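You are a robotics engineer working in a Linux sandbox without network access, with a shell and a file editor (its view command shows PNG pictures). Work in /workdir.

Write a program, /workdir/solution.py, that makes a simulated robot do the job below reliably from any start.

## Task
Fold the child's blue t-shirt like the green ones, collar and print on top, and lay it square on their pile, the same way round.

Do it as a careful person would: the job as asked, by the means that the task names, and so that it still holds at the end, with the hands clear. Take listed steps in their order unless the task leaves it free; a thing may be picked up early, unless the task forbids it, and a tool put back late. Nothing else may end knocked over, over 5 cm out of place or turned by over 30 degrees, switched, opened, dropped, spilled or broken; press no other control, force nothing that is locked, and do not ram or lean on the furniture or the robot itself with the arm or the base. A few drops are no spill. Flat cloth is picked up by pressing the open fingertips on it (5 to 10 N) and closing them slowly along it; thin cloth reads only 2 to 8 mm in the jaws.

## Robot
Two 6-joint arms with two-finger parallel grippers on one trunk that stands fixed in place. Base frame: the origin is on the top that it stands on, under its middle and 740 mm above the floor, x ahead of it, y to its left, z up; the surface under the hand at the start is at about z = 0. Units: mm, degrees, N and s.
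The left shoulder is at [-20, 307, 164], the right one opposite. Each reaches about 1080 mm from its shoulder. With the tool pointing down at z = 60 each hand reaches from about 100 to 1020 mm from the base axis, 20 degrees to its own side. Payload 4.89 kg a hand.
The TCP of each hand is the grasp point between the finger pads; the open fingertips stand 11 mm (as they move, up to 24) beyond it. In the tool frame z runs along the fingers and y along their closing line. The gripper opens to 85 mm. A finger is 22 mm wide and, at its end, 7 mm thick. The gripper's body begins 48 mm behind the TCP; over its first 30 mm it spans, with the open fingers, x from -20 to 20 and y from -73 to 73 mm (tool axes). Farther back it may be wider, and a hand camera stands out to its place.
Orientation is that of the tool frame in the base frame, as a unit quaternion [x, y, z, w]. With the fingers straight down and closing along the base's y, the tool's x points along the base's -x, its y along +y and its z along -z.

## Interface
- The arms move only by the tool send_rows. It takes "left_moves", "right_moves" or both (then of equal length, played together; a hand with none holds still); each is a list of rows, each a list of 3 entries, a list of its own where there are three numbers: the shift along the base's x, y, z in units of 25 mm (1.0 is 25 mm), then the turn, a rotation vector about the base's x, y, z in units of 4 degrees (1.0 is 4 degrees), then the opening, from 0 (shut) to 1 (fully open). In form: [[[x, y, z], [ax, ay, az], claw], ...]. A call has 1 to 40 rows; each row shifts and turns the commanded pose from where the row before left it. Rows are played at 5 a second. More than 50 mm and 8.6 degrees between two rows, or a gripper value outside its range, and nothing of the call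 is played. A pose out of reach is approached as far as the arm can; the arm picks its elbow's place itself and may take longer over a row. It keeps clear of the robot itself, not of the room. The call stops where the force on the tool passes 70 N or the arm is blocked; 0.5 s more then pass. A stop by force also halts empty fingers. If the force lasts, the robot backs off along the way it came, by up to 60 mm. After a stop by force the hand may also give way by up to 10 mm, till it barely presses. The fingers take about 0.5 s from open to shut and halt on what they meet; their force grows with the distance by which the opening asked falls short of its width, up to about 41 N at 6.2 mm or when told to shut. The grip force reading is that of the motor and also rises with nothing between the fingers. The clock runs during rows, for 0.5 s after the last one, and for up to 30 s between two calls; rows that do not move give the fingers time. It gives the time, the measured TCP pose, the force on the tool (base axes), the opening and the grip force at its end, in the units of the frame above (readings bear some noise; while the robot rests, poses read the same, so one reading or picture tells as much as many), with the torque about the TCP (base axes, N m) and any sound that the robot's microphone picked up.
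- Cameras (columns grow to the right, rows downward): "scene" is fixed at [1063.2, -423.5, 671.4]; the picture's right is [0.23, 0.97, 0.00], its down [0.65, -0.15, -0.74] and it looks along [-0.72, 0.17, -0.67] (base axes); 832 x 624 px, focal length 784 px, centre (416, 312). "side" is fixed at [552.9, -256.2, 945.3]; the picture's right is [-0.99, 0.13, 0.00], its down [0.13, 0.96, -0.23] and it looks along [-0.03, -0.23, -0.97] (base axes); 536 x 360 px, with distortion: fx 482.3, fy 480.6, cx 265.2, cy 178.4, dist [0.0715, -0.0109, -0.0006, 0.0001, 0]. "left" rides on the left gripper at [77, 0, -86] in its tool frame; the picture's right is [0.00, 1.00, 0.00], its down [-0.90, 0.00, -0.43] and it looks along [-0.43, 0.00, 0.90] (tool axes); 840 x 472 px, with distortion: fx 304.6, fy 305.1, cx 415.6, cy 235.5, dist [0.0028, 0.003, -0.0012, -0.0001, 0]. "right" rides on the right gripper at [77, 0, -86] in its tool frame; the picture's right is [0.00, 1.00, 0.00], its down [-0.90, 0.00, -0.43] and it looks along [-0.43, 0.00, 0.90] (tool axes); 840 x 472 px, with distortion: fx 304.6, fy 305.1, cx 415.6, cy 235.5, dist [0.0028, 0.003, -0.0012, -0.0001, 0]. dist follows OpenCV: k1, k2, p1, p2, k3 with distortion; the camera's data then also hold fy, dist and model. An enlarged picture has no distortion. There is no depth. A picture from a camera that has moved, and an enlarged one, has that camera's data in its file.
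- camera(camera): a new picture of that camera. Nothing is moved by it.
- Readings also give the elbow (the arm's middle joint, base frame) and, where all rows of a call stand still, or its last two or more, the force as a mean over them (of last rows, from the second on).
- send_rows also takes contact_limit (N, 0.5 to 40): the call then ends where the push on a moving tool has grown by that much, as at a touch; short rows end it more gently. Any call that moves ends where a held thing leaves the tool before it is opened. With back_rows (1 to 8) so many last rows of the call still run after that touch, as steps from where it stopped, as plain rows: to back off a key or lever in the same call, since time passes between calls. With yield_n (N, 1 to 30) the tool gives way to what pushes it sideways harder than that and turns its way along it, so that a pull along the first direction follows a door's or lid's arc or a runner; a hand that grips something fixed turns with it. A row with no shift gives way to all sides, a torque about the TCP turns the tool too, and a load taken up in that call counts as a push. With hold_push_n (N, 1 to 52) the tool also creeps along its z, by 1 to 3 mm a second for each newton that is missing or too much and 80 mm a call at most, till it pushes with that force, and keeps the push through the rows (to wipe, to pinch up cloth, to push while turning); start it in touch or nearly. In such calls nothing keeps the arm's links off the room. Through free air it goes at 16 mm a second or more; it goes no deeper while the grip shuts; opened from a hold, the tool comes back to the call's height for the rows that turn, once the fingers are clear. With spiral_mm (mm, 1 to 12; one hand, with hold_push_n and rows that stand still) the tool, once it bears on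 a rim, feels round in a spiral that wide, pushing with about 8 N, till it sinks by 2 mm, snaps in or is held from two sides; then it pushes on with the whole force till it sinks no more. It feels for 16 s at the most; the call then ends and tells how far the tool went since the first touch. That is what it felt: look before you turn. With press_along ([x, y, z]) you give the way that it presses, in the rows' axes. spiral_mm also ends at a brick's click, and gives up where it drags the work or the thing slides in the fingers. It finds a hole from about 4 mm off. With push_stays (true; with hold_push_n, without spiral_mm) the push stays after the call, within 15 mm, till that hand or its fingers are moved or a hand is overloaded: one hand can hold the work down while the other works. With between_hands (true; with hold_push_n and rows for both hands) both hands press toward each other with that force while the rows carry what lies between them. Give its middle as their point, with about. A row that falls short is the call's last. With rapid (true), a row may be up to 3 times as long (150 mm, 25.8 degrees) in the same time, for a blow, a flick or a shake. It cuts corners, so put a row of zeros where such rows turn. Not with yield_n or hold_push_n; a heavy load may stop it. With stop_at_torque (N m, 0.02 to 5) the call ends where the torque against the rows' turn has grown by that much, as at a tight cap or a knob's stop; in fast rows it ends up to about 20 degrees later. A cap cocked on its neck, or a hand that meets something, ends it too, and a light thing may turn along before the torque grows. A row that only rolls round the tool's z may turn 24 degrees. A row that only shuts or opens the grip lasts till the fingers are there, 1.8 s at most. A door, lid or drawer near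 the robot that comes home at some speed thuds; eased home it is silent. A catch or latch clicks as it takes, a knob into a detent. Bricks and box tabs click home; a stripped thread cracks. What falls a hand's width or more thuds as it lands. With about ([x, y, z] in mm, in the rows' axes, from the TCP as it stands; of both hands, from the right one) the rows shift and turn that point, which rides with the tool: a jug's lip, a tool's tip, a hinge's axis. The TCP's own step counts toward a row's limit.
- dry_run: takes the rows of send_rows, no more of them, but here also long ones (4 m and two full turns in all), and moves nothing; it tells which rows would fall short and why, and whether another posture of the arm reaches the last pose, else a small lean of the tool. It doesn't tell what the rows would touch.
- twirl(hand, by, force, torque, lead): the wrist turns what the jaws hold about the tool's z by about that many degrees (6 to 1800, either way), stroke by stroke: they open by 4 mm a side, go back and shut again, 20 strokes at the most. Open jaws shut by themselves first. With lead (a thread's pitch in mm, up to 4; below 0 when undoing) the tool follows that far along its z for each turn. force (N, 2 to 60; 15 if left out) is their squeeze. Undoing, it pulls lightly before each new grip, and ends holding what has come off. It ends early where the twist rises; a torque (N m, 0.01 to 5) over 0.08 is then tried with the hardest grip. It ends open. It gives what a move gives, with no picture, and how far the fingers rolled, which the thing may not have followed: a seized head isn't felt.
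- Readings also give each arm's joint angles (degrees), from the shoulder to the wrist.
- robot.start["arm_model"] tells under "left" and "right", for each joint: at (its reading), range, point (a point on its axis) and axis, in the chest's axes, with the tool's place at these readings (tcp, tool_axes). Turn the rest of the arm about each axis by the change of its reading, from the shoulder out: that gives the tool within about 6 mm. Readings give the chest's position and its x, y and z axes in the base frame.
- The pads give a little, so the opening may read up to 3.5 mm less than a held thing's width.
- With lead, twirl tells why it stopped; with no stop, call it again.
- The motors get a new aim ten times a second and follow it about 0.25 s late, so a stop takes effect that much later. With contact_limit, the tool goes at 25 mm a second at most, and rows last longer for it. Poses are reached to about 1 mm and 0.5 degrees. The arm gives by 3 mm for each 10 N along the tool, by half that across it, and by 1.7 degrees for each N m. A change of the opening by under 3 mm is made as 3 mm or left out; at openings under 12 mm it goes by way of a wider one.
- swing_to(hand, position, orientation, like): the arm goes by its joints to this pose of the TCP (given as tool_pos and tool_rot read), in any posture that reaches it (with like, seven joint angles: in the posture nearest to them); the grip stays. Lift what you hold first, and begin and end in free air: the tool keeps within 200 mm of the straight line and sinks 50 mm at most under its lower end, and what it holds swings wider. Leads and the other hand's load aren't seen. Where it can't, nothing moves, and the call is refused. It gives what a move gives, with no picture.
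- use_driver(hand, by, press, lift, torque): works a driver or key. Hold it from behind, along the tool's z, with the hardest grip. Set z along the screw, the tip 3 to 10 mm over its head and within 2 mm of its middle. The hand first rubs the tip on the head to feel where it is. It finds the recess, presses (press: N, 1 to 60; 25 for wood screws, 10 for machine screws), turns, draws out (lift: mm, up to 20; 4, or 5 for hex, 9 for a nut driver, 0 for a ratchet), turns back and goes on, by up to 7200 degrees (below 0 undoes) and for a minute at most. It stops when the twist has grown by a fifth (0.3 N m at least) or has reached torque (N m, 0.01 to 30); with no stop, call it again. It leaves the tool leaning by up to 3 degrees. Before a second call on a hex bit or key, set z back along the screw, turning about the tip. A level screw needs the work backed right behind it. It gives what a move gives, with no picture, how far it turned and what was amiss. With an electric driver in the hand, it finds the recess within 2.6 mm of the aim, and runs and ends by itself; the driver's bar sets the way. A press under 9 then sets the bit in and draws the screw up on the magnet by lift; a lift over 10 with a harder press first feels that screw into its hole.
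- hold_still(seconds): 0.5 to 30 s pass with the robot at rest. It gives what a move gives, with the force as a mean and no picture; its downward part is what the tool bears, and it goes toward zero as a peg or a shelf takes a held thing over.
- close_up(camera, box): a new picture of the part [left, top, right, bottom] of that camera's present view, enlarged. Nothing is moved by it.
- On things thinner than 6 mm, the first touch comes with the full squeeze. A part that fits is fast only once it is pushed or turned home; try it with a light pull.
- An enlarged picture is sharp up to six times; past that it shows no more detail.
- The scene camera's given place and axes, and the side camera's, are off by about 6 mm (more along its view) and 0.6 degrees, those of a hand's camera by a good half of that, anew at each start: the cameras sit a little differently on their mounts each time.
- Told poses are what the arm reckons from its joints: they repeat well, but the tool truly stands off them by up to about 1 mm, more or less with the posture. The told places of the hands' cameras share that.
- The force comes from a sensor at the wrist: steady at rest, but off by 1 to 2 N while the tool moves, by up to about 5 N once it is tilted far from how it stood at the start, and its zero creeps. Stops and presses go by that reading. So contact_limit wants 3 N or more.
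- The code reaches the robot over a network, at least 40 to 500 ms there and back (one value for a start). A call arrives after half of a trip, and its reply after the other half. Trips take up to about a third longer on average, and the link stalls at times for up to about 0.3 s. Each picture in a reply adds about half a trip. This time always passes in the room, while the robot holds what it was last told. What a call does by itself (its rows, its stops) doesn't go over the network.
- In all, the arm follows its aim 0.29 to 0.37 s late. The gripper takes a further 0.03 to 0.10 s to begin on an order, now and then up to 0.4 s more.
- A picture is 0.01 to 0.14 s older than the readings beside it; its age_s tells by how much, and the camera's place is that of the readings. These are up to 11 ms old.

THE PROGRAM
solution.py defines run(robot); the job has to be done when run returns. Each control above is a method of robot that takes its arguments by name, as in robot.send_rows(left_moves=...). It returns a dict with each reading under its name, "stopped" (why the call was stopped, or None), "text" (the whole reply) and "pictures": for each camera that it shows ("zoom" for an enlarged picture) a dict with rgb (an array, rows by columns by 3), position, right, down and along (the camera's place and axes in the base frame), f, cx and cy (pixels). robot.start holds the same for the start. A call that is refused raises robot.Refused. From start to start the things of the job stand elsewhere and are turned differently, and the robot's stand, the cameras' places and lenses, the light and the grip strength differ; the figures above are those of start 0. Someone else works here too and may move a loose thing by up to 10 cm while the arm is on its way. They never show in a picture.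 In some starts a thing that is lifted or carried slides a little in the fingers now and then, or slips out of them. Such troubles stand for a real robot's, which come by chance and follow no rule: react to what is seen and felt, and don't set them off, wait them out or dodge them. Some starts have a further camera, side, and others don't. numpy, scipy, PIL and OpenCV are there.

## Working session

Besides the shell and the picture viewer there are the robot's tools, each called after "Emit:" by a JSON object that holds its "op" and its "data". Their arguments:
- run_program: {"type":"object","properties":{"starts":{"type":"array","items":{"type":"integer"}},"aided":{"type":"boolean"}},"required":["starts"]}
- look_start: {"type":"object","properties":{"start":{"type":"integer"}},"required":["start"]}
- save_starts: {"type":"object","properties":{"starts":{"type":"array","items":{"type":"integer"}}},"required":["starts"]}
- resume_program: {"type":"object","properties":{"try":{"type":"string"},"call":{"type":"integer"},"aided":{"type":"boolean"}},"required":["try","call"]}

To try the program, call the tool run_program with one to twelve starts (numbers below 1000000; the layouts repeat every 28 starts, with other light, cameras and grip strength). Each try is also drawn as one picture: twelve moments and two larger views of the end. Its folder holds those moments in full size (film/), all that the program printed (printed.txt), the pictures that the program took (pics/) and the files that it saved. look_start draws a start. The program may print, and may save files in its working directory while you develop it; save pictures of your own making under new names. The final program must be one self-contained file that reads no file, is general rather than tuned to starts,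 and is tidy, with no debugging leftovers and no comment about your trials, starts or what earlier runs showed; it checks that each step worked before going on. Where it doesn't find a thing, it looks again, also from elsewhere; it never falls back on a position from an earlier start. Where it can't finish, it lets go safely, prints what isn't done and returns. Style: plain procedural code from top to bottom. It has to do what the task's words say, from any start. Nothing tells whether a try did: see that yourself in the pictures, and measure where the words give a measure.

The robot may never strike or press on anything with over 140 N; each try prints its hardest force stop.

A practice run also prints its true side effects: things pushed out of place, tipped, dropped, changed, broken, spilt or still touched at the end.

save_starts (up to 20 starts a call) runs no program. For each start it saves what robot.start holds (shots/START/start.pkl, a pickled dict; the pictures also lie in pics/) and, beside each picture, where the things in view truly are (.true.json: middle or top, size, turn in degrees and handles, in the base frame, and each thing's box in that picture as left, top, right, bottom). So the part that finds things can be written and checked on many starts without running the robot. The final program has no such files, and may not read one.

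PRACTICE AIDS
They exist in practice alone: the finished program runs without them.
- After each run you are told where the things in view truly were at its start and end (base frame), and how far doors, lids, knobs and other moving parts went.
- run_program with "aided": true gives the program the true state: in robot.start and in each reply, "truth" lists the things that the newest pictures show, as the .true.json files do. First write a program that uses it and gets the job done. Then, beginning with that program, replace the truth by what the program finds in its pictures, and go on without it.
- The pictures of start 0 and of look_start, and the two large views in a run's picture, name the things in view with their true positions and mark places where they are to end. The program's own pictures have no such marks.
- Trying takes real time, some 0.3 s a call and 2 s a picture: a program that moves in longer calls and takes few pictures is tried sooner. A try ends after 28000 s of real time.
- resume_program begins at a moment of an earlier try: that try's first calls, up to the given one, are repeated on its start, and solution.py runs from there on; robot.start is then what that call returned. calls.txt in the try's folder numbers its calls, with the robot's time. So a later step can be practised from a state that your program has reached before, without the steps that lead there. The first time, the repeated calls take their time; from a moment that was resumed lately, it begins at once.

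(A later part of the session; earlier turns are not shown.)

View /workdir/tmp/m.jpg

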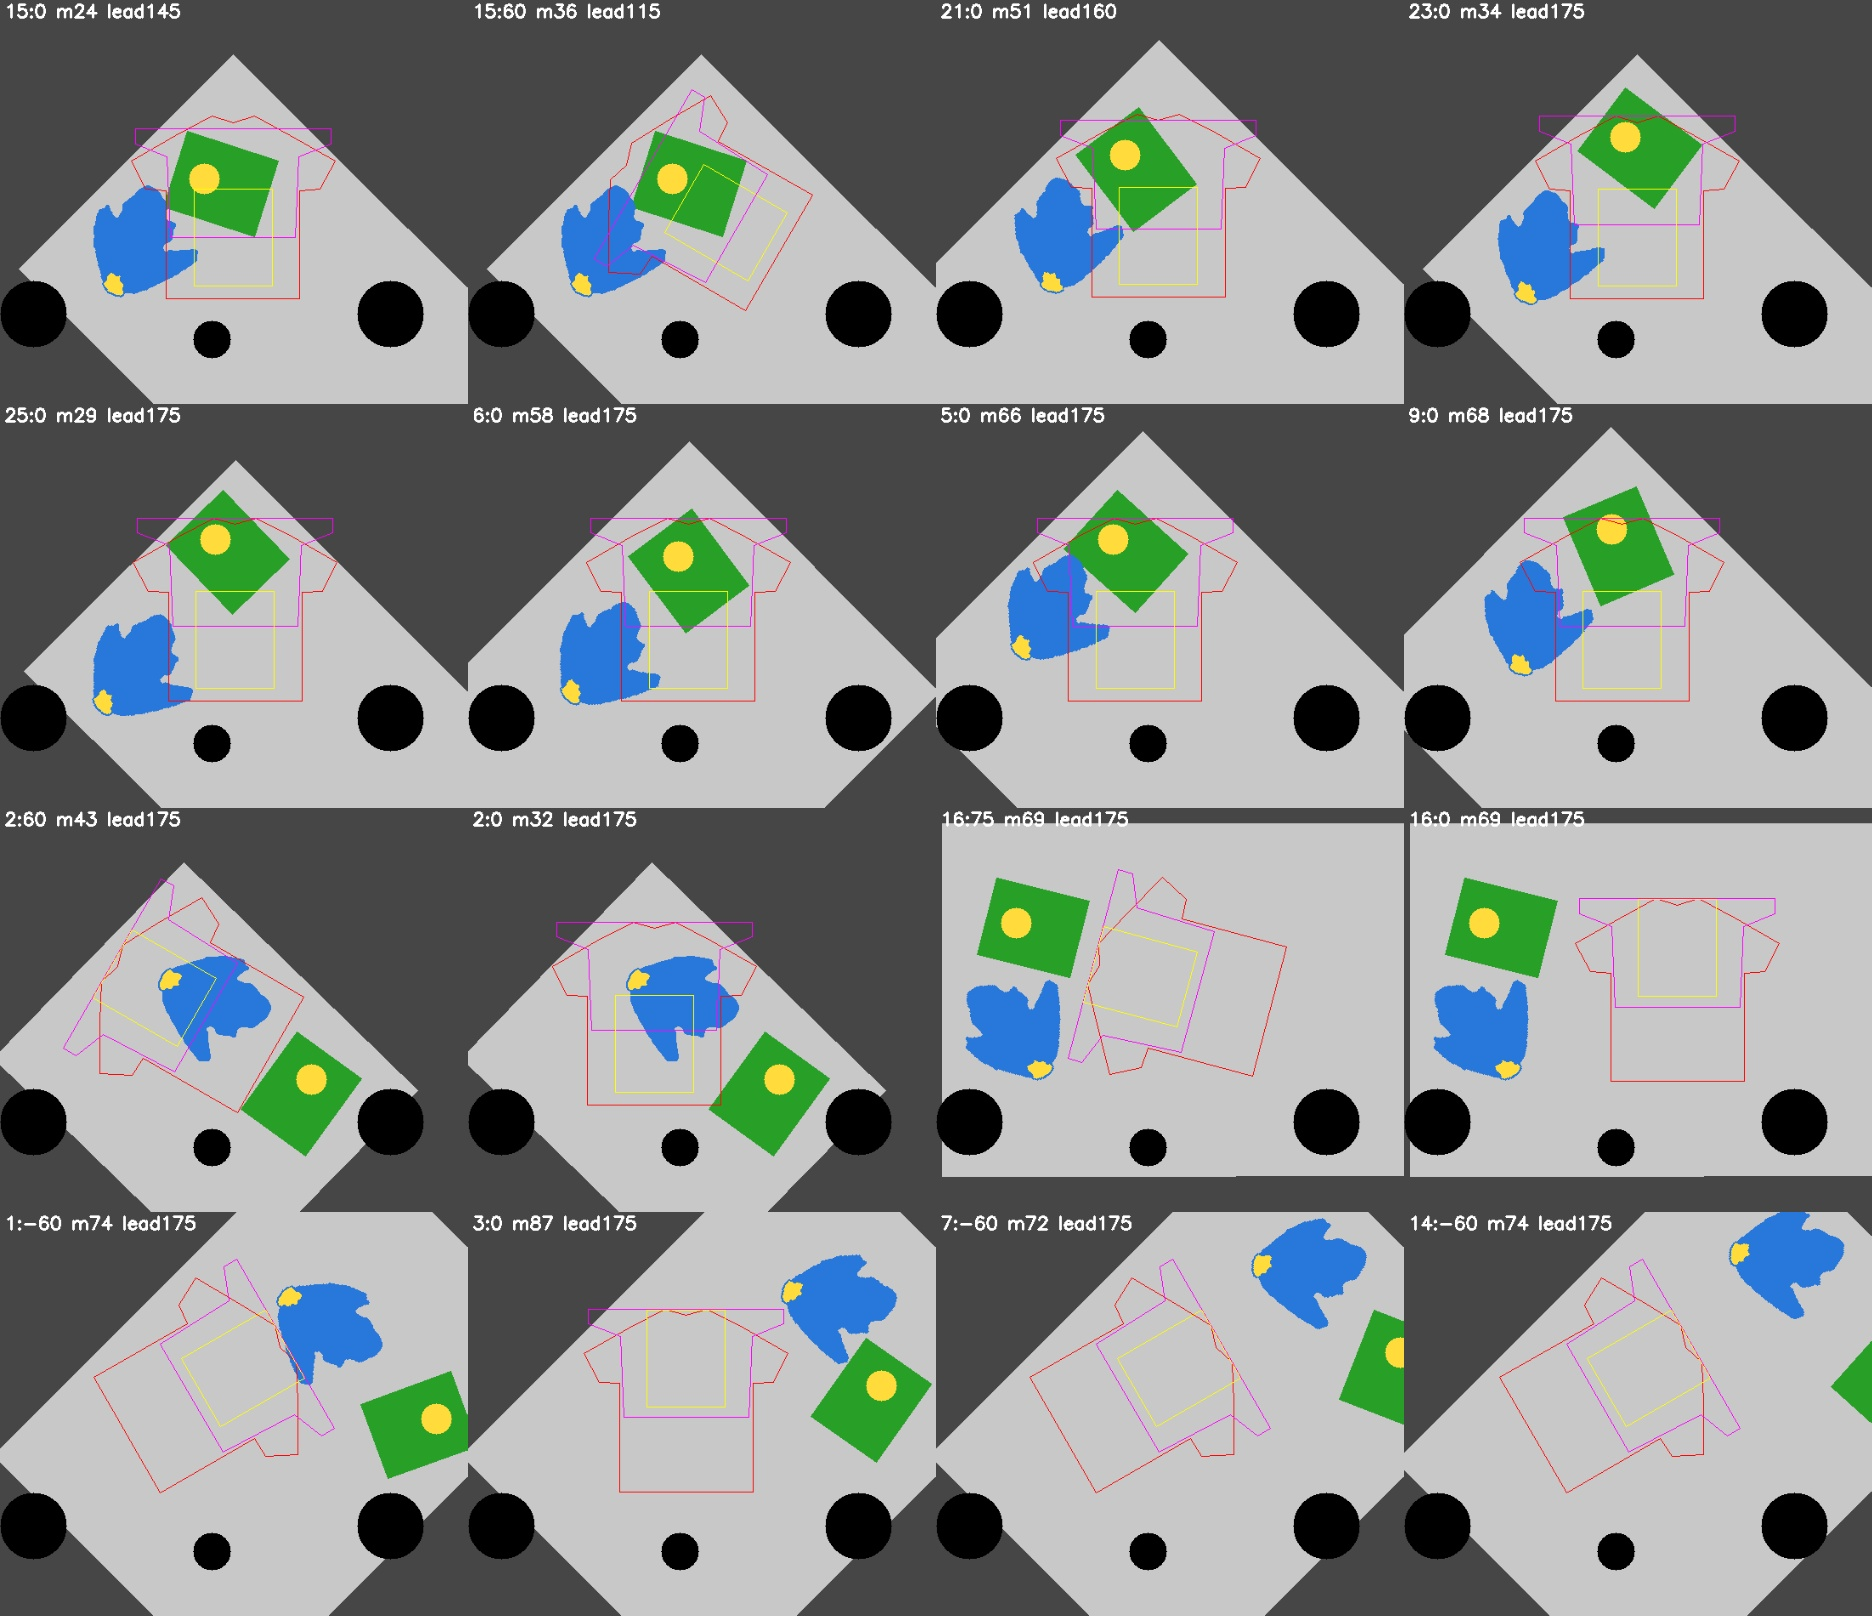

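```bash
cd /workdir && wc -l src/*.py && cat src/a_arm.py
```

```text
  297 src/a_arm.py
  230 src/b_see.py
  127 src/c_shape.py
  193 src/d_hold.py
  318 src/e_steps.py
   32 src/z_dev.py
 1197 total
"""Fold the blue t-shirt and lay it square on the pile of green ones.

The shirt is opened out by its sleeves and drawn flat, face down, by its hem. Its
sides are folded in, its hem is laid on its shoulders, and it is then lifted by
the fold and laid on the pile face up. Every step is followed by a look at the result.

Lengths are in mm and angles in degrees. A pose of a hand is the array
[x, y, z, yaw, lean x, lean y, opening]: x, y, z is where its shut fingertips are,
and the lean is how far the fingers point away from straight down, and whither.
"""
import itertools
import re
from types import SimpleNamespace

import cv2
import numpy as np
from scipy import ndimage
from scipy.spatial.transform import Rotation

HANDS = ("left", "right")
SIDE = {"left": 1, "right": -1}
SHOULDER = np.array([60.0, 420.0, 164.0])
MAST = (np.array([[0, 0, 0], [-10, 0, 60.0]]), np.array([[0, 0, 60], [-120, 0, 1000.0]]),
        np.array([45.0, 20.0]))
FEET = (((0, 0), 45), ((60, 420), 78), ((60, -420), 78))
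FINGERTIP = 24.0
OPEN = 85.0
TRAVEL_HEIGHT = 140.0
PARK = {hand: np.array([400, 470 * SIDE[hand], 300, 0, 0, 0, OPEN]) for hand in HANDS}

now = SimpleNamespace(robot=None, reply=None, pose={}, table=None, pile=None, draped=False)


class Unfinished(Exception):
    """The job cannot be carried further; the text says what is not done."""


# ---------------------------------------------------------------- plane geometry

def unit(vector):
    return vector / (np.linalg.norm(vector, axis=-1, keepdims=True) + 1e-9)


def toward(angle):
    return np.stack([np.cos(np.radians(angle)), np.sin(np.radians(angle))], -1)


def angle_of(vector):
    return np.degrees(np.arctan2(vector[..., 1], vector[..., 0]))


def wrap(angle):
    return (angle + 180) % 360 - 180


def frame(origin, angle):
    """Flat axes: 'along' points at the angle and 'across' to the right of it."""
    return SimpleNamespace(origin=np.array(origin, float), angle=float(angle),
                           along=toward(angle), across=toward(angle - 90))


def place(axes, across, along):
    return axes.origin + np.multiply.outer(across, axes.across) + np.multiply.outer(along, axes.along)


def measure(axes, points):
    return (points - axes.origin) @ axes.across, (points - axes.origin) @ axes.along


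def outside(box, points):
    """How far the points lie outside a rectangle (below zero inside it)."""
    across, along = measure(box, points)
    return np.maximum(np.abs(across) - box.width / 2, np.abs(along) - box.length / 2)


def from_feet(points):
    """How far the points lie from the nearest foot of the robot."""
    return np.min([np.linalg.norm(points - foot, axis=-1) - radius for foot, radius in FEET], 0)


# ---------------------------------------------------------------- model of the arms

def rotation(poses):
    lean = np.stack([poses[:, 5], -poses[:, 4], np.zeros(len(poses))], -1)
    return (Rotation.from_rotvec(lean, degrees=True)
            * Rotation.from_euler("z", poses[:, 3:4], degrees=True) * Rotation.from_quat([0, 1, 0, 0]))


def arm_shape(hand, poses):
    """The links as capsules (starts, ends, radii), the slack to the joints' ends, and the wrist's roll."""
    mirror = np.array([1, SIDE[hand], 1])
    up = np.array([0, 0, 1.0])
    x, y, z = np.moveaxis(rotation(poses).as_matrix(), 2, 0) * mirror
    tip = poses[:, :3] * mirror
    wrist = tip - 266 * z
    radius = np.linalg.norm((wrist - SHOULDER)[:, :2], axis=1)
    heading = angle_of(wrist - SHOULDER) + np.degrees(np.arcsin(134 / np.maximum(radius, 134)))
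    ahead = np.pad(toward(heading), ((0, 0), (0, 1)))
    inward = np.cross(ahead, up)
    link = unit(np.cross(inward, z))
    forearm = wrist - 100 * link - 134 * inward
    out, rise = ((forearm - SHOULDER) * ahead).sum(1), forearm[:, 2] - SHOULDER[2]
    span = np.hypot(out, rise)
    slope = np.arctan2(rise, out) + np.arccos(np.clip((425 ** 2 + span ** 2 - 392 ** 2) / (850 * span), -1, 1))
    root = np.broadcast_to(SHOULDER, tip.shape)
    elbow = root + 425 * (ahead * np.cos(slope)[:, None] + up * np.sin(slope)[:, None])
    nominal = SIDE[hand] * poses[:, 3] - heading
    roll = np.degrees(np.arctan2((np.cross(link, x) * z).sum(1), -(link * x).sum(1)))
    roll = nominal + wrap(roll - nominal)
    slack = np.min([803 - span, span - 130, radius - 160, 2 * (171 - np.abs(roll))], 0)
    jaws = poses[:, 6:7] / 2
    links = [(root - 164 * up, root + 20 * up, 65),
             (root + 38 * inward, root + 158 * inward, 60),
             (root + 138 * inward, elbow + 138 * inward, 50),
             (elbow + 27 * inward, elbow + 147 * inward, 55),
             (elbow + 7 * inward, forearm + 7 * inward, 38),
             (forearm - 13 * inward, forearm + 127 * inward, 40),
             (wrist - 120 * link, wrist, 40),
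             (wrist - 20 * z, tip - 124 * z, 42),
             (tip - 89 * z - (jaws + 18) * y, tip - 89 * z + (jaws + 18) * y, 20),
             (tip - 19 * z - jaws * y, tip - 19 * z + jaws * y, 13),
             (tip - 116 * z + 80 * x, tip - 134 * z + 60 * x, 22)]
    starts, ends, radii = zip(*links)
    return (np.stack(starts, 1) * mirror, np.stack(ends, 1) * mirror, np.array(radii, float)), slack, roll


def part(capsules, which):
    return capsules[0][..., which, :], capsules[1][..., which, :], capsules[2][which]


def gap(one, other):
    """The least distance between two sets of capsules, pose by pose."""
    u = (one[1] - one[0])[..., :, None, :]
    v = (other[1] - other[0])[..., None, :, :]
    w = one[0][..., :, None, :] - other[0][..., None, :, :]
    uu, uv, vv, uw, vw = [(a * b).sum(-1) + 1e-6 for a, b in ((u, u), (u, v), (v, v), (u, w), (v, w))]
    s = np.clip((uv * vw - vv * uw) / (uu * vv - uv * uv + 1e-6), 0, 1)
    t = np.clip((uv * s + vw) / vv, 0, 1)
    s = np.clip((uv * t - uw) / uu, 0, 1)
    apart = np.linalg.norm(w + u * s[..., None] - v * t[..., None], axis=-1)
    return (apart - one[2][:, None] - other[2]).min((-1, -2))


def arm_room(hand, poses):
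    """How much room an arm has at each pose, to its joints' ends, to itself and to the mast."""
    links, slack, _ = arm_shape(hand, poses)
    return np.min([slack, gap(part(links, slice(5, None)), part(links, slice(3))) - 34,
                   gap(part(links, slice(2, None)), MAST) - 15], 0)


def rooms(poses):
    """The room between the arms and that of each arm, pose by pose."""
    between = gap(*[arm_shape(hand, poses[hand])[0] for hand in HANDS]) - 10
    return np.array([between, *[arm_room(hand, poses[hand]) for hand in HANDS]])


def eased(hand, pose, only_toward=None):
    """The pose with the least added lean that gives the arm room, and that lean."""
    angles = np.arange(0, 360, 30) if only_toward is None else only_toward + np.array([0, 180])
    leans = np.vstack([[0, 0]] + [amount * toward(angles) for amount in range(4, 53, 4)])
    tries = np.tile(pose, (len(leans), 1))
    tries[:, 4:6] += leans
    added = np.linalg.norm(leans, axis=1)
    best = np.argmax(np.minimum(arm_room(hand, tries), 14) - 0.3 * added)
    return tries[best], added[best]


# ---------------------------------------------------------------- moving

def finger_reach(opening):
    """How far the fingertips stand beyond the TCP at this opening."""
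    return FINGERTIP - 57 + np.sqrt(57 ** 2 - max(opening / 2 - 6, 0) ** 2)


def read_pose(hand, opening):
    """The commanded pose, from the reading and from what the arm has given to the force."""
    turn = Rotation.from_quat(now.reply[hand + "_tool_rot"])
    force = np.array(now.reply[hand + "_ft_force"])
    give = force * [0.2, 0.2, 0.3] if np.linalg.norm(force) > 3 else 0
    fingers = turn.apply([0, 0, 1.0])
    lean = unit(fingers[:2]) * np.degrees(np.arccos(np.clip(-fingers[2], -1, 1)))
    upright = Rotation.from_rotvec([-lean[1], lean[0], 0], degrees=True) * turn
    pose = np.r_[now.reply[hand + "_tool_pos"] - np.asarray(give) + FINGERTIP * fingers,
                 angle_of(upright.apply([-1.0, 0, 0])), lean, opening]
    pose[3] -= 360 * SIDE[hand] * np.round(arm_shape(hand, pose[None])[2][0] / 360)
    return pose


def sample(ways, pace=45.0):
    """Rows' poses along ways of equally many waypoints, both hands keeping step."""
    rows = {hand: [way[0]] for hand, way in ways.items()}
    for leg in range(1, len(next(iter(ways.values())))):
        steps = np.array([way[leg] - way[leg - 1] for way in ways.values()])
        count = int(np.ceil(max(np.linalg.norm(steps[:, :3], axis=1).max() / pace,
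                                np.linalg.norm(steps[:, 3:6], axis=1).max() / 7.8, 1)))
        for hand, way in ways.items():
            rows[hand].extend(np.linspace(way[leg - 1], way[leg], count + 1)[1:])
    return {hand: np.array(poses) for hand, poses in rows.items()}


def rows_for(ways):
    """The rows that take the hands from where they are through these poses."""
    rows = {}
    for hand, poses in ways.items():
        poses = np.vstack([now.pose[hand], poses])
        turns = rotation(poses)
        shifts = np.diff(poses[:, :3] - turns.apply([0, 0, FINGERTIP]), axis=0) / 25
        twists = (turns[1:] * turns[:-1].inv()).as_rotvec(degrees=True) / 4
        rows[hand + "_moves"] = [[shift.tolist(), twist.tolist(), float(np.clip(opening / OPEN, 0, 1))]
                                 for shift, twist, opening in zip(shifts, twists, poses[1:, 6])]
    return rows


def in_reach(ways):
    """Whether the robot itself finds these waypoints in reach, going on from where the hands are."""
    poses = sample(ways, 20)
    picks = np.linspace(0, len(next(iter(poses.values()))) - 1, 40).astype(int)
    text = now.robot.dry_run(**rows_for({hand: poses[hand][picks] for hand in ways}))["text"]
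    note("dry", text[:300])  #D
    return "fall short" not in text


def holds(hand):
    return now.pose[hand][6] == 0 and now.reply[hand + "_width"] > 0.8


def move(ways, pace=45.0, **options):
    """Move the hands through these waypoints. Tells whether they got there with what they held."""
    held = [hand for hand in ways if holds(hand) and ways[hand][-1][6] == 0]
    ahead = sample({hand: [now.pose[hand], *way] for hand, way in ways.items()}, pace)
    ahead = {hand: poses[1:] for hand, poses in ahead.items()}
    for _ in range(12):
        now.reply = now.robot.send_rows(**rows_for({hand: poses[:40] for hand, poses in ahead.items()}), **options)
        stopped, arrived = now.reply["stopped"], True
        for hand, poses in ahead.items():
            aim = poses[:40][-1]
            reached = read_pose(hand, aim[6])
            short = np.linalg.norm(reached[:3] - aim[:3]) > 12
            now.pose[hand] = reached if stopped or short or "hold_push_n" in options else aim
            arrived &= not short or "hold_push_n" in options
        if not all(holds(hand) for hand in held):
            return False
        if stopped and "left the tool" in stopped:
            row = re.search(r"row (\d+)", stopped)
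            done = int(row.group(1)) if row else 1
            ahead = {hand: [now.pose[hand], *poses[min(done, len(poses) - 1):]] for hand, poses in ahead.items()}
            ahead = {hand: poses[1:] for hand, poses in sample(ahead, pace + 1).items()}
        elif stopped or not arrived:
            return False
        else:
            ahead = {hand: poses[40:] for hand, poses in ahead.items()}
            if not len(next(iter(ahead.values()))):
                return True
    return False


def changed(pose, shift=(0, 0, 0), opening=None):
    return np.r_[pose[:3] + shift, pose[3:6], pose[6] if opening is None else opening]


def swing(hand, start, goal, count):
    """Waypoints from pose to pose that go round the arm's own base, above the things on the table."""
    base = SHOULDER[:2] * [1, SIDE[hand]]
    ends = np.array([start, goal])
    ends[:, 2] = np.maximum(ends[:, 2], TRAVEL_HEIGHT)
    ends[:, :2] = [[np.linalg.norm(end - base), angle_of(end - base)] for end in ends[:, :2]]
    way = np.linspace(ends[0], ends[1], count)
    way[:, :2] = base + way[:, :1] * toward(way[:, 1])
    return [start, *way, goal]


def travel(goals):
    """Bring the empty hands to these poses by a way that has room; a hand with no goal is parked."""
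    goals = {hand: goals.get(hand, PARK[hand]) for hand in HANDS}
    left, right = [{hand: goals[hand]} for hand in HANDS]
    park_left, park_right = [{hand: PARK[hand]} for hand in HANDS]
    routes = ([goals], [left, right], [right, left], [park_left, right, left], [park_right, left, right],
              [PARK, goals], [park_left, park_right, goals], [park_right, park_left, goals])
    for _ in range(3):
        best = None
        for number, route in enumerate(routes):
            ways = {hand: [now.pose[hand]] for hand in HANDS}
            for leg in route:
                count = 2 + int(max(np.linalg.norm(leg[hand][:3] - ways[hand][-1][:3]) for hand in leg) / 130)
                for hand, way in ways.items():
                    way += swing(hand, way[-1], leg[hand], count)[1:] if hand in leg else [way[-1]] * (count + 1)
            score = min(rooms(sample(ways)).min(), 20) - 0.5 * number
            if best is None or score > best[0]:
                best = score, ways
        moving = [i for i in range(1, len(best[1]["left"]))
                  if any(np.abs(way[i] - way[i - 1]).max() > 0.5 for way in best[1].values())]
        if not moving or move({hand: [way[i] for i in moving] for hand, way in best[1].items()}):
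            return True
        move({hand: [changed(now.pose[hand], (0, 25 * SIDE[hand], 25))] for hand in HANDS})
    return False
```

```bash
cd /workdir && cat src/b_see.py
```

```text
# ---------------------------------------------------------------- seeing

CELL = 2.0
GRID = np.stack(np.meshgrid(np.arange(-150, 1000, CELL), np.arange(-900, 800, CELL), indexing="ij"), -1)
UNSEEN, OTHER, TABLE, BLUE, GREEN, PRINT = range(6)
PILE_HEIGHT = 42.0
PILE_TOP = PILE_HEIGHT - 8
ROUNDED_EDGES = 8.0


def project(picture, points):
    """Pixels of points in the base frame (not a number where out of sight), and their depth."""
    ray = points - picture["position"]
    depth = ray @ picture["along"]
    x, y = [ray @ picture[axis] / np.where(depth > 20, depth, np.nan) for axis in ("right", "down")]
    k1, k2, p1, p2, k3 = picture.get("dist", np.zeros(5))
    r2 = x * x + y * y
    stretch = np.where(r2 < 4, 1 + k1 * r2 + k2 * r2 ** 2 + k3 * r2 ** 3, np.nan)
    x, y = (x * stretch + 2 * p1 * x * y + p2 * (r2 + 2 * x * x),
            y * stretch + 2 * p2 * x * y + p1 * (r2 + 2 * y * y))
    return np.stack([picture["cx"] + picture["f"] * x, picture["cy"] + picture.get("fy", picture["f"]) * y], -1), depth


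def disc(radius):
    return cv2.getStructuringElement(cv2.MORPH_ELLIPSE, (2 * int(radius) + 1,) * 2)


def grown(mask, radius):
    return cv2.dilate(mask.astype(np.uint8), disc(radius)) > 0


def shrunk(mask, radius):
    return ~grown(~mask, radius)


def classify(picture):
    """A label for each pixel, by its colour next to that of the smooth, bright table."""
    log = np.log(cv2.GaussianBlur(picture["rgb"].astype(np.float32), (0, 0), 0.9) + 4)
    light = log.mean(2)
    rough = cv2.blur(np.hypot(cv2.Sobel(light, -1, 1, 0), cv2.Sobel(light, -1, 0, 1)) / 8, (7, 7))
    tint = log[..., [0, 2]] - log[..., 1:2]
    plain = (rough < np.percentile(rough, 45)) & (np.abs(tint).max(2) < 0.22)
    plain &= light >= np.percentile(light[plain], 60)
    light = light - np.median(light[plain])
    red, blue = np.moveaxis(tint - np.median(tint[plain], 0), 2, 0)
    labels = np.full(light.shape, OTHER, np.uint8)
    labels[(np.maximum(np.abs(red), np.abs(blue)) < 0.06) & (light > -0.7) & (rough < 0.03)] = TABLE
    labels[(red - blue > 0.13) & (red > -0.03) & (light > -0.45) | (red > 0.4) & (light > -0.9)] = PRINT
    labels[(red < -0.08) & (blue < -0.2) & (light > -1.7)] = GREEN
    labels[(blue - red > 0.28) & (blue > 0.05) & (light > -1.7)] = BLUE
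    fingers = light < -1.35
    fingers[:int(picture["cy"]) + 40] = False
    labels[grown(grown(shrunk(fingers, 3), 3), 14) & (labels != BLUE) & (labels != GREEN)] = UNSEEN
    return labels


def hide_robot(labels, picture, hand):
    """Mark as unseen what the arms and the mast cover in the picture of this hand."""
    shapes = [part(arm_shape(arm, now.pose[arm][None])[0], slice(5 if arm == hand else None)) for arm in HANDS]
    for starts, ends, radii in [(s[0], e[0], r) for s, e, r in shapes] + [MAST]:
        for start, end, radius in zip(starts, ends, radii):
            points = np.linspace(start, end, 2 + int(np.linalg.norm(end - start) / 20))
            points = points[points[:, 2] > 0.7 * radius]
            for point, pixel, depth in zip(points, *project(picture, points)):
                if depth > radius and np.isfinite(pixel).all():
                    size = picture["f"] * (radius + 6) * np.linalg.norm(point - picture["position"]) / depth ** 2
                    cv2.circle(labels, tuple(int(v) for v in pixel), int(size), UNSEEN, -1)


def ground(points, margin=0.0):
    """The height of what lies under the points: the table or, within the margin of it, the pile."""
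    return PILE_HEIGHT * (outside(now.pile, points) < margin)


def under_cloth(points):
    """The height at which spread cloth lies; draped over the pile it slopes down from the pile's edges."""
    return now.draped * PILE_HEIGHT * np.clip(1 - outside(now.pile, points) / 60, 0, 1)


def top_view(hand, height):
    """A new picture of this hand's camera as a map of labels, for things at this height."""
    picture = now.robot.camera(camera=hand)["pictures"][hand]
    labels = classify(picture)
    hide_robot(labels, picture, hand)
    pixels = project(picture, np.dstack([GRID, np.broadcast_to(height, GRID.shape[:2])]))[0]
    pixels = np.nan_to_num(pixels, nan=-9).astype(np.float32)
    view = cv2.remap(labels, pixels[..., 0], pixels[..., 1], cv2.INTER_NEAREST)
    keep(picture, hand, height, view)  #D
    return view


def merged(first, second):
    return np.where(first == UNSEEN, second, first)


def largest(mask):
    parts, count = ndimage.label(mask)
    return parts == 1 + np.argmax(np.bincount(parts.ravel())[1:]) if count else mask


def garment(view, colour):
    """The cells of the largest thing of this colour on the table, with its print."""
    cloth = (view == colour) & (outside(now.table, GRID) < 90)
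    cloth = largest(grown(shrunk(cloth, 1), 1))
    prints, _ = ndimage.label(grown(view == PRINT, 4) & (outside(now.table, GRID) < -5))
    own, others = [np.bincount(prints[mask], minlength=prints.max() + 1)
                   for mask in (cloth, view == (GREEN if colour == BLUE else BLUE))]
    touching = (own > 8 * others)[prints] & (prints > 0) & (view == PRINT) & grown(cloth, 25)
    return largest(ndimage.binary_fill_holes(shrunk(grown(cloth | grown(touching, 2), 3), 3)))


def area(mask):
    return mask.sum() * CELL ** 2


def rectangle(points, near_angle):
    """The least rectangle round the points, its length lying nearest to this angle."""
    middle, size, angle = cv2.minAreaRect(points.astype(np.float32))
    quarters = int(np.round(wrap(near_angle - angle) / 90))
    box = frame(middle, wrap(angle + 90 * quarters))
    box.length, box.width = size[::-1] if quarters % 2 else size
    return box


def fit_table(view):
    """The rectangle that takes in the most table and the least floor."""
    view, points = view[::3, ::3], GRID[::3, ::3]
    votes = np.where(view == TABLE, 1.0, np.where(view == OTHER, -1.0, 0.0))
    votes[(view == GREEN) | (view == PRINT)] = -0.2
    votes[np.linalg.norm(points - [200, 0], axis=-1) < 150] = 1
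    points, votes = points[votes != 0], votes[votes != 0]
    step, half, best = 6.0, 220, None
    for angle in np.arange(0, 90, 0.75):
        axes = frame((200, 0), angle)
        across, along = [np.round(v / step).astype(int) + half for v in measure(axes, points)]
        sums = np.bincount(across * 2 * half + along, votes, 4 * half ** 2).reshape(2 * half, -1)
        low, high = [half - 20, half - 20], [half + 20, half + 20]
        for k in (0, 1) * 3:
            strip = 0.01 + (sums[low[0]:high[0]].sum(0) if k else sums[:, low[1]:high[1]].sum(1))
            high[k] = half + 1 + np.argmax(np.cumsum(strip[half:]))
            low[k] = half - 1 - np.argmax(np.cumsum(strip[half - 1::-1]))
        score = sums[low[0]:high[0], low[1]:high[1]].sum()
        if best is None or score > best[0]:
            table = frame(place(axes, *((np.add(low, high) - 1) / 2 - half) * step), angle)
            table.width, table.length = np.subtract(high, low) * step
            best = score, table
    return best[1]


def camera_pose(spot, height, yaw=0.0, tilt=25.0):
    """The pose at which a hand's camera stands over the spot; at a tilt of 25 it looks straight down."""
    return np.r_[spot + 23 * toward(yaw), height, yaw, -tilt * toward(yaw), OPEN]


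def survey(height):
    """A map of all that lies before the robot, seen by both hands."""
    view = np.zeros(GRID.shape[:2], np.uint8)
    for x, tilt in ((480, 25), (560, 0)):
        travel({hand: eased(hand, camera_pose(np.array([x, y]), 430, tilt=tilt))[0]
                for hand, y in zip(HANDS, (230, -330))})
        for hand in HANDS:
            view = merged(view, top_view(hand, height))
    return view


def view_from(spot, height, yaw=0.0):
    """The map that the better placed hand sees from over the spot."""
    choices = []
    for hand in HANDS:
        pose, lean = eased(hand, camera_pose(spot, 380, yaw))
        score = min(arm_room(hand, pose[None])[0], 14) - lean + 0.02 * SIDE[hand] * spot[1]
        choices.append((score, hand, pose))
    _, hand, pose = max(choices, key=lambda choice: choice[0])
    travel({hand: pose})
    return top_view(hand, height)


def sighting(view, colour, height):
    mask = garment(view, colour)
    return SimpleNamespace(view=view, height=height, mask=mask, points=GRID[mask], print=GRID[mask & (view == PRINT)])


def glance(colour, height):
    """What the two hands see of a garment from where they are."""
    return sighting(merged(*[top_view(hand, height) for hand in HANDS]), colour, height)


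def look(colour, near, height):
    """Look at a garment from above, and from further places till its whole outline is seen."""
    for _ in range(4):
        view = np.zeros(GRID.shape[:2], np.uint8)
        for offset in ((40, 0), (200, 0), (-90, 0)):
            view = merged(view, view_from(near + offset, height))
            seen = sighting(view, colour, height)
            if area(seen.mask) < 8000 or np.linalg.norm(seen.points.mean(0) - near) > 130:
                break
            if area(grown(seen.mask, 3) & (view == UNSEEN) & (from_feet(GRID) > 25)) < 150 or offset[0] < 0:
                return seen
        if area(seen.mask) < 8000:
            seen = sighting(survey(height), colour, height)
        if area(seen.mask) >= 4000:
            near = seen.points.mean(0)
    raise Unfinished("the %s is not to be seen" % ("blue shirt" if colour == BLUE else "pile of green shirts"))


def pile_of(seen):
    """The pile's rectangle, with 'along' pointing to its collar, away from its print."""
    if len(seen.print) < 100:
        return None
    pile = rectangle(seen.points, angle_of(seen.points.mean(0) - seen.print.mean(0)))
    pile.width, pile.length = pile.width + ROUNDED_EDGES, pile.length + ROUNDED_EDGES
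    return pile


def look_at_pile(near):
    for shift in (0, 60, -60):
        pile = pile_of(look(GREEN, near + [shift, 0], PILE_TOP))
        if pile:
            note("pile", pile.origin, pile.angle, pile.width, pile.length)  #D
            return pile
    raise Unfinished("the print on the pile is not to be seen")


def look_at_shirt(near, thickness):
    """Look at the blue shirt, and at the pile too if bare table shows where that was."""
    seen = look(BLUE, near, thickness + under_cloth(GRID))
    if area((seen.view == TABLE) & (outside(now.pile, GRID) < -40)) > 600:
        now.pile = look_at_pile(now.pile.origin)
    return seen
```

```bash
cd /workdir && cat src/c_shape.py src/d_hold.py
```

```text
# ---------------------------------------------------------------- the shirt's shape

HALF_OUTLINE = np.array([(0, 0), (80, 0), (157, 0), (157, 130), (157, 255), (205, 258), (237, 325),
                         (135, 385), (50, 425), *itertools.product((0, 80), range(70, 400, 70))], float)
OUTLINE = np.vstack([HALF_OUTLINE, HALF_OUTLINE * [-1, 1]])


def farthest(points, direction, depth=3.0):
    """The middle of the points that lie farthest in a direction."""
    extent = points @ direction
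    return points[extent > extent.max() - depth].mean(0)


def sleeves_of_heap(seen):
    """Tips and inward directions of the sleeves, left then right, where the heap fans out from its print."""
    if len(seen.print) < 40:
        return None
    apex = farthest(seen.print, unit(seen.print.mean(0) - seen.points.mean(0)), 30)
    rays = seen.points - apex
    distance = np.linalg.norm(rays, axis=1)
    bearing = wrap(angle_of(rays) - angle_of(rays.mean(0)))
    far = distance > 165
    if far.sum() < 100 or not 50 < np.ptp(bearing[far]) < 125:
        return None
    sleeves = []
    for side in (1, -1):
        lobe = far & (side * bearing > (side * bearing[far]).max() - 11)
        if not 175 < distance[lobe].max() < 275:
            return None
        end = seen.points[lobe & (distance > distance[lobe].max() - 35)].mean(0)
        inward = unit(apex - end)
        sleeves.append((end - inward * ((end - seen.points[lobe]) @ inward).max(), angle_of(inward)))
    return sleeves


def sleeves_of_spread(seen, site):
    """The same for a shirt that lies roughly spread on its site."""
    upper = seen.points[measure(site, seen.points)[1] > 200]
    if len(upper) < 100:
        return None
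    tips = [farthest(upper, side * site.across) for side in (-1, 1)]
    if np.linalg.norm(tips[1] - tips[0]) < 350:
        return None
    return [(tip, angle_of(upper[np.linalg.norm(upper - tip, axis=1) < 60].mean(0) - tip)) for tip in tips]


def hem_of(seen, site):
    """Axes in the middle of the hem, with its width, if the hem lies straight and free."""
    left, right = [farthest(seen.points, side * site.across - site.along, 2) for side in (-1, 1)]
    hem = frame((left + right) / 2, angle_of(right - left) + 90)
    hem.width = np.linalg.norm(right - left)
    across, along = measure(hem, seen.points)
    filled = ((np.abs(across) < hem.width / 2) & (along > 0) & (along < 100)).sum() * CELL ** 2 / (100 * hem.width + 1)
    note("hem", hem.origin, hem.angle, hem.width, filled, along.min())  #D
    return hem if 255 < hem.width < 345 and filled > 0.85 and along.min() > -35 else None


def edge_at(points, axes, across, side=1):
    """How far along the axes the cloth reaches at this place across them (with side -1, backward)."""
    offsets, along = measure(axes, points)
    near = np.abs(offsets - across) < 6
    return side * (side * along[near]).max() if near.any() else np.nan


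def shoulders_of(points, axes):
    """How far across the axes the middle of the shoulders lies, and how far along them the points of the neck."""
    across, along = measure(axes, points)
    middle = np.percentile(across[np.abs(along - along.max() + 85) < 25], [1, 99]).mean()
    return np.array([middle, np.mean([along[np.abs(across - middle - side * 50) < 22].max(initial=0) for side in (-1, 1)])])


def body_of(seen, site):
    """Axes from the middle of the hem to that of the shoulders, with the length to the points of the neck."""
    hem = np.mean([farthest(seen.points, side * site.across - site.along, 2) for side in (-1, 1)], 0)
    along = (seen.points - hem) @ site.along
    body = frame(hem, angle_of(seen.points[along > 0.58 * along.max()].mean(0) - hem))
    body.length = shoulders_of(seen.points, body)[1]
    return body


def follow(axes, before, after, side):
    """The axes, moved as the hem corner and the shoulder on this side have moved from one look to the next."""
    old, new = [np.array([farthest(seen.points, side * axes.across + slant * axes.along) for slant in (-1, 0.5)])
                for seen in (before, after)]
    old_axes, new_axes = [frame(marks.mean(0), angle_of(marks[1] - marks[0])) for marks in (old, new)]
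    return frame(place(new_axes, *measure(old_axes, axes.origin)), axes.angle + wrap(new_axes.angle - old_axes.angle))


def lies_flat(seen, site):
    """Whether the shirt lies on its face at its full length, with both shoulders and sleeves out."""
    hem = hem_of(seen, site)
    if hem is None or len(seen.print) > 40:
        return False
    body = body_of(seen, site)
    across = measure(body, seen.points)[0]
    shoulders = [edge_at(seen.points, body, side * 110) for side in (-1, 1)]
    note("spread", body.origin, body.angle, body.length, shoulders, across.min(), across.max(), area(seen.mask))  #D
    return (body.length > 402 and np.min(shoulders) > 376 - 6 * now.draped
            and hem.width > 280 and min(-across.min(), across.max()) > 170)


def site_for(angle):
    """The best place to spread the shirt with its collar pointing at this angle: axes at the hem, with a merit.

    Where the table is too small, the shirt's upper half is draped over the pile.
    The shirt is first laid farther along, by the site's lead, and then drawn back.
    """
    middles = np.stack(np.meshgrid(np.arange(250, 520, 5.0), np.arange(-200, 201, 5.0)), -1).reshape(-1, 2)
    axes = frame(-235 * toward(angle), angle)
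    cloth = middles[:, None] + place(axes, *OUTLINE.T)
    from_pile = outside(now.pile, cloth)
    sleeves = from_pile[:, np.abs(OUTLINE[:, 0]) > 200].min(1)
    first_laid = middles[:, None] + place(axes, np.array([-200, 200]), 410)
    merit = ((10 - outside(now.table, cloth).max(1)).clip(max=45) - 0.15 * outside(now.table, first_laid).max(1).clip(0)
             + 3 * (from_feet(cloth).min(1) - 55).clip(max=0) + 0.1 * from_feet(cloth).min(1).clip(max=90)
             + 0.3 * from_pile.min(1).clip(0, 50) + 0.3 * sleeves.clip(0, 70)
             - 0.02 * np.abs(middles[:, 0] - 390) - 0.0006 * middles[:, 1] ** 2
             - 0.08 * abs(wrap(now.pile.angle + 180 - angle)) - 0.25 * abs(angle) * (1 + (from_pile.min(1) < -15))
             - 0.15 * (from_pile.min(1) < -15) * middles[:, 0].clip(335) + 0.15 * 335 * (from_pile.min(1) < -15))
    pick = np.argmax(merit)
    site = frame(middles[pick] + axes.origin, angle)
    site.merit, site.draped = merit[pick], bool(from_pile[pick].min() < -15)
    site.lead = next((lead for lead in (175, 160, 145, 130)
                      if outside(now.pile, place(site, np.array([-130, 130]), lead + 25)).min() > 30), 115)
    site.merit -= 0.1 * (175 - site.lead)
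    return site

# ---------------------------------------------------------------- holding cloth

def grip(spot, closing, opening, thickness, way, lean=(0, 0), turns=(0,)):
    """A pinch and the way to carry it.

    The jaws close along the angle 'closing', or turned from it by one of 'turns'.
    A waypoint is (place, height, lean, turn of the wrist since the pinch).
    """
    fingers = spot + np.outer([-1, 1], toward(closing)) * opening / 2
    height = max(ground(fingers, 10).max(), under_cloth(spot)) + thickness
    poses = [np.r_[spot, height, 0, lean, opening]]
    poses += [np.r_[point, z, turn, tilt, 0] for point, z, tilt, turn in way]
    return SimpleNamespace(way=np.array(poses), closing=closing, turns=turns)


def on_one_level(choices, opening):
    """The first of these (spot, closing angle) pairs at which no fingertip is near an edge of the pile."""
    def margin(choice):
        reach = opening / 2 + 7
        distance = outside(now.pile, place(frame(*choice), *np.meshgrid([-11, 11], [-reach, 0, reach])))
        return min(max(distance.min() - 10, -distance.max() - 2), 0)
    return max(choices, key=margin)


def ways_for(hand, job):
    """The few best ways for this hand to carry out a grip: their costs, the eased ways and the plain ones."""
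    found = []
    for turn, flip in itertools.product(job.turns, (90, -90)):
        plain = job.way.copy()
        plain[:, 3] += job.closing + turn + flip
        roll = arm_shape(hand, plain)[2]
        plain[:, 3] -= 360 * SIDE[hand] * np.round((roll.max() + roll.min()) / 720)
        way, leans = zip(*[eased(hand, pose, None if i else job.closing + turn + 90) for i, pose in enumerate(plain)])
        way = np.array(way)
        cost = 0.15 * abs(turn) + 0.15 * leans[0] + 0.15 * np.mean(leans)
        found.append((min(arm_room(hand, way).min(), 14) - cost, cost, way, plain))
    return [entry[1:] for entry in sorted(found, key=lambda entry: -entry[0])[:4]]


def relaxed(plan):
    """A plan for two hands, with as little lean and twist added as gives both arms room at every waypoint."""
    plain = np.array([sample(plan, 80)[hand] for hand in HANDS])
    plain[:, 1:, 6] = 0
    count, sideways = plain.shape[1], toward(plain[:, 0, 3])
    added, chance = np.zeros((2, count, 3)), np.random.default_rng(0)
    for step in np.geomspace(12, 1, 60):
        tries = added + step * chance.normal(size=(12, 2, 1, 3)) * (chance.random((12, 2, 1, 3)) < 0.6)
        tries[0] = added
        tries[:, :, 0, 0] = 0
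        tries[:, :, 0, 1:] = sideways * (tries[:, :, 0, 1:] * sideways).sum(-1, keepdims=True)
        poses = plain + np.pad(tries, ((0, 0), (0, 0), (0, 0), (3, 1)))
        room = rooms(dict(zip(HANDS, poses.swapaxes(0, 1).reshape(2, -1, 7)))).reshape(3, -1, count)
        kinks = tries - ndimage.uniform_filter1d(added, 3, axis=1, mode="nearest")
        cost = (np.minimum(room - 18, 0) ** 2).sum(0) + (0.01 * tries ** 2 + 0.4 * kinks ** 2).sum((1, 3))
        added = tries[cost.argmin(0), :, np.arange(count)].swapaxes(0, 1)
    return dict(zip(HANDS, plain + np.pad(added, ((0, 0), (0, 0), (3, 1)))))


def merit_of(plan, cost):
    count = len(next(iter(plan.values())))
    least = rooms(sample({hand: plan.get(hand, [PARK[hand]] * count) for hand in HANDS}, 20)).min()
    return min(least, 14) + 0.05 * min(least, 80) + 2 * min(least, 0) - cost


def plan_grips(*jobs, fittings=2):
    """Share one or two grips out to the hands. Gives each hand's way, and the plan's merit.

    Where two arms are short of room, their leans are fitted to each other in so many of the best plans.
    """
    found = []
    for hands in itertools.permutations(HANDS, len(jobs)):
        for choice in itertools.product(*[ways_for(hand, job) for hand, job in zip(hands, jobs)]):
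            costs, ways, plain = zip(*choice)
            plan = dict(zip(hands, ways))
            found.append((merit_of(plan, sum(costs)), plan, sum(costs), dict(zip(hands, plain))))
    found.sort(key=lambda entry: -entry[0])
    merit, plan = found[0][:2]
    for _, _, cost, plain in found[:fittings * (len(jobs) - 1)]:
        if merit < 10 - cost:
            fitted = relaxed(plain)
            leans = np.linalg.norm([fitted[hand][[0, -1], 4:6] - plain[hand][[0, -1], 4:6] for hand in HANDS], axis=-1)
            merit, plan = max((merit, plan), (merit_of(fitted, max(cost, leans.sum(0) @ [0.25, 0.1])), fitted),
                              key=lambda entry: entry[0])
    note("plan", merit, *[(hand, way[0], way[-1]) for hand, way in plan.items()])  #D
    return plan, merit


def still_there(plan, seen):
    """Whether the hands' cameras, close above their spots, see the shirt where it was seen before."""
    for hand, way in plan.items():
        view = top_view(hand, seen.height)
        near = (np.linalg.norm(GRID - way[0][:2], axis=-1) < 90) & (view != UNSEEN) & (seen.view != UNSEEN)
        bare = shrunk((view == TABLE) | (view == GREEN), 2)
        wrong = near & (bare & shrunk(seen.mask, 7) | (view == BLUE) & ~grown(seen.mask, 11))
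        note("still", hand, area(wrong), area(near))  #D
        if area(wrong) > 900:
            return False
    return True


def along_fingers(pose, distance):
    return rotation(pose[None]).apply([0, 0, distance])[0]


def touching(pose):
    """The pose at which the open fingertips touch where the shut ones would."""
    corner = 11 * np.sin(np.radians(np.linalg.norm(pose[4:6])))
    return changed(pose, along_fingers(pose, FINGERTIP - finger_reach(pose[6])) + [0, 0, corner])


def hover(plan):
    return travel({hand: changed(touching(way[0]), (0, 0, 70)) for hand, way in plan.items()})


def pinch(plan, seen):
    """Press the open fingertips on the cloth and close them. Tells whether every hand has cloth."""
    if not hover(plan) or not still_there(plan, seen):
        return False
    in_reach(plan)  #D
    spots = {hand: touching(way[0]) for hand, way in plan.items()}
    move({hand: [spot] for hand, spot in spots.items()}, pace=25)
    for rows in (3, 4, 6, 8, 12):
        move({hand: [now.pose[hand]] * rows for hand in plan}, hold_push_n=7, press_along=[0, 0, -1])
        if min(now.reply[hand + "_ft_force"][2] for hand in plan) > 3.5:
            break
    opening = max(spot[6] for spot in spots.values())
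    steps = [share * opening for share in (0.7, 0.45) if share * opening > 13] + [0]
    move({hand: [changed(now.pose[hand], along_fingers(now.pose[hand], finger_reach(opening) - finger_reach(step)), step)
                 for step in steps] for hand in plan})
    if all(holds(hand) for hand in plan):
        return True
    release(plan)
    return False


def release(plan):
    """Open the jaws and draw the fingers out of the cloth."""
    ways = {}
    for hand, way in plan.items():
        opened = changed(now.pose[hand], opening=way[0][6])
        back = along_fingers(opened, -30)
        ways[hand] = [opened, changed(opened, back + [0, 0, 8]), changed(opened, back + [0, 0, 60])]
    move(ways)


def carry(plan, first=1, last=None, pace=45.0):
    return move({hand: way[first:last] for hand, way in plan.items()}, pace)


def put_down(plan, backward):
    """After a mishap, lower what is still held along the rest of its way, or back along the way it came."""
    at = np.argmin(sum(np.linalg.norm(way[:, :3] - now.pose[hand][:3], axis=1) for hand, way in plan.items()))
    ways = {hand: way[max(at - 1, 0)::-1] if backward else way[min(at + 1, len(way) - 1):] for hand, way in plan.items()}
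    move({hand: [changed(pose, (0, 0, 4), 0) for pose in way] for hand, way in ways.items()})


def stretch(plan, at):
    """Draw the hands apart, by way of waypoint 'at', till the cloth is taut; they then stay as far apart."""
    middle = np.mean([now.pose[hand][:2] for hand in HANDS], 0)
    outward = {hand: np.r_[unit(now.pose[hand][:2] - middle), 0] for hand in HANDS}
    move({hand: [way[at], changed(way[at], 22 * outward[hand])] for hand, way in plan.items()}, pace=10, contact_limit=3)
    for hand, way in plan.items():
        way[at:, :3] += outward[hand] * ((now.pose[hand][:3] - way[at, :3]) @ outward[hand] - 4)
    return all(holds(hand) for hand in HANDS)


def lay_out(plan):
    """Lift, stretch and lay down what both hands hold. Tells whether they kept hold of it."""
    apart = np.linalg.norm((plan["left"] - plan["right"])[:, :2], axis=1)
    taut_at = np.flatnonzero(np.abs(apart - apart[-1]) > 1)[-1] + 1
    kept = carry(plan, 1, taut_at) and stretch(plan, taut_at) and carry(plan, taut_at + 1, pace=40)
    if not kept:
        put_down(plan, backward=False)
    release(plan)
    return kept


def finish_fold(plan, kept):
    """Let go at the end of a fold, or take the fold back first if a hand has lost its cloth."""
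    if not kept:
        put_down(plan, backward=True)
    release(plan)


def let_go():
    """Set down whatever the hands still hold, and take them clear."""
    holding = {hand: now.pose[hand] for hand in HANDS if holds(hand)}
    if holding:
        sink = min(pose[2] - ground(pose[:2], 60) - 30 for pose in holding.values())
        move({hand: [changed(pose, (0, 0, -max(sink, 0)))] for hand, pose in holding.items()})
        release({hand: [changed(pose, opening=40)] for hand, pose in holding.items()})
    travel({})
```

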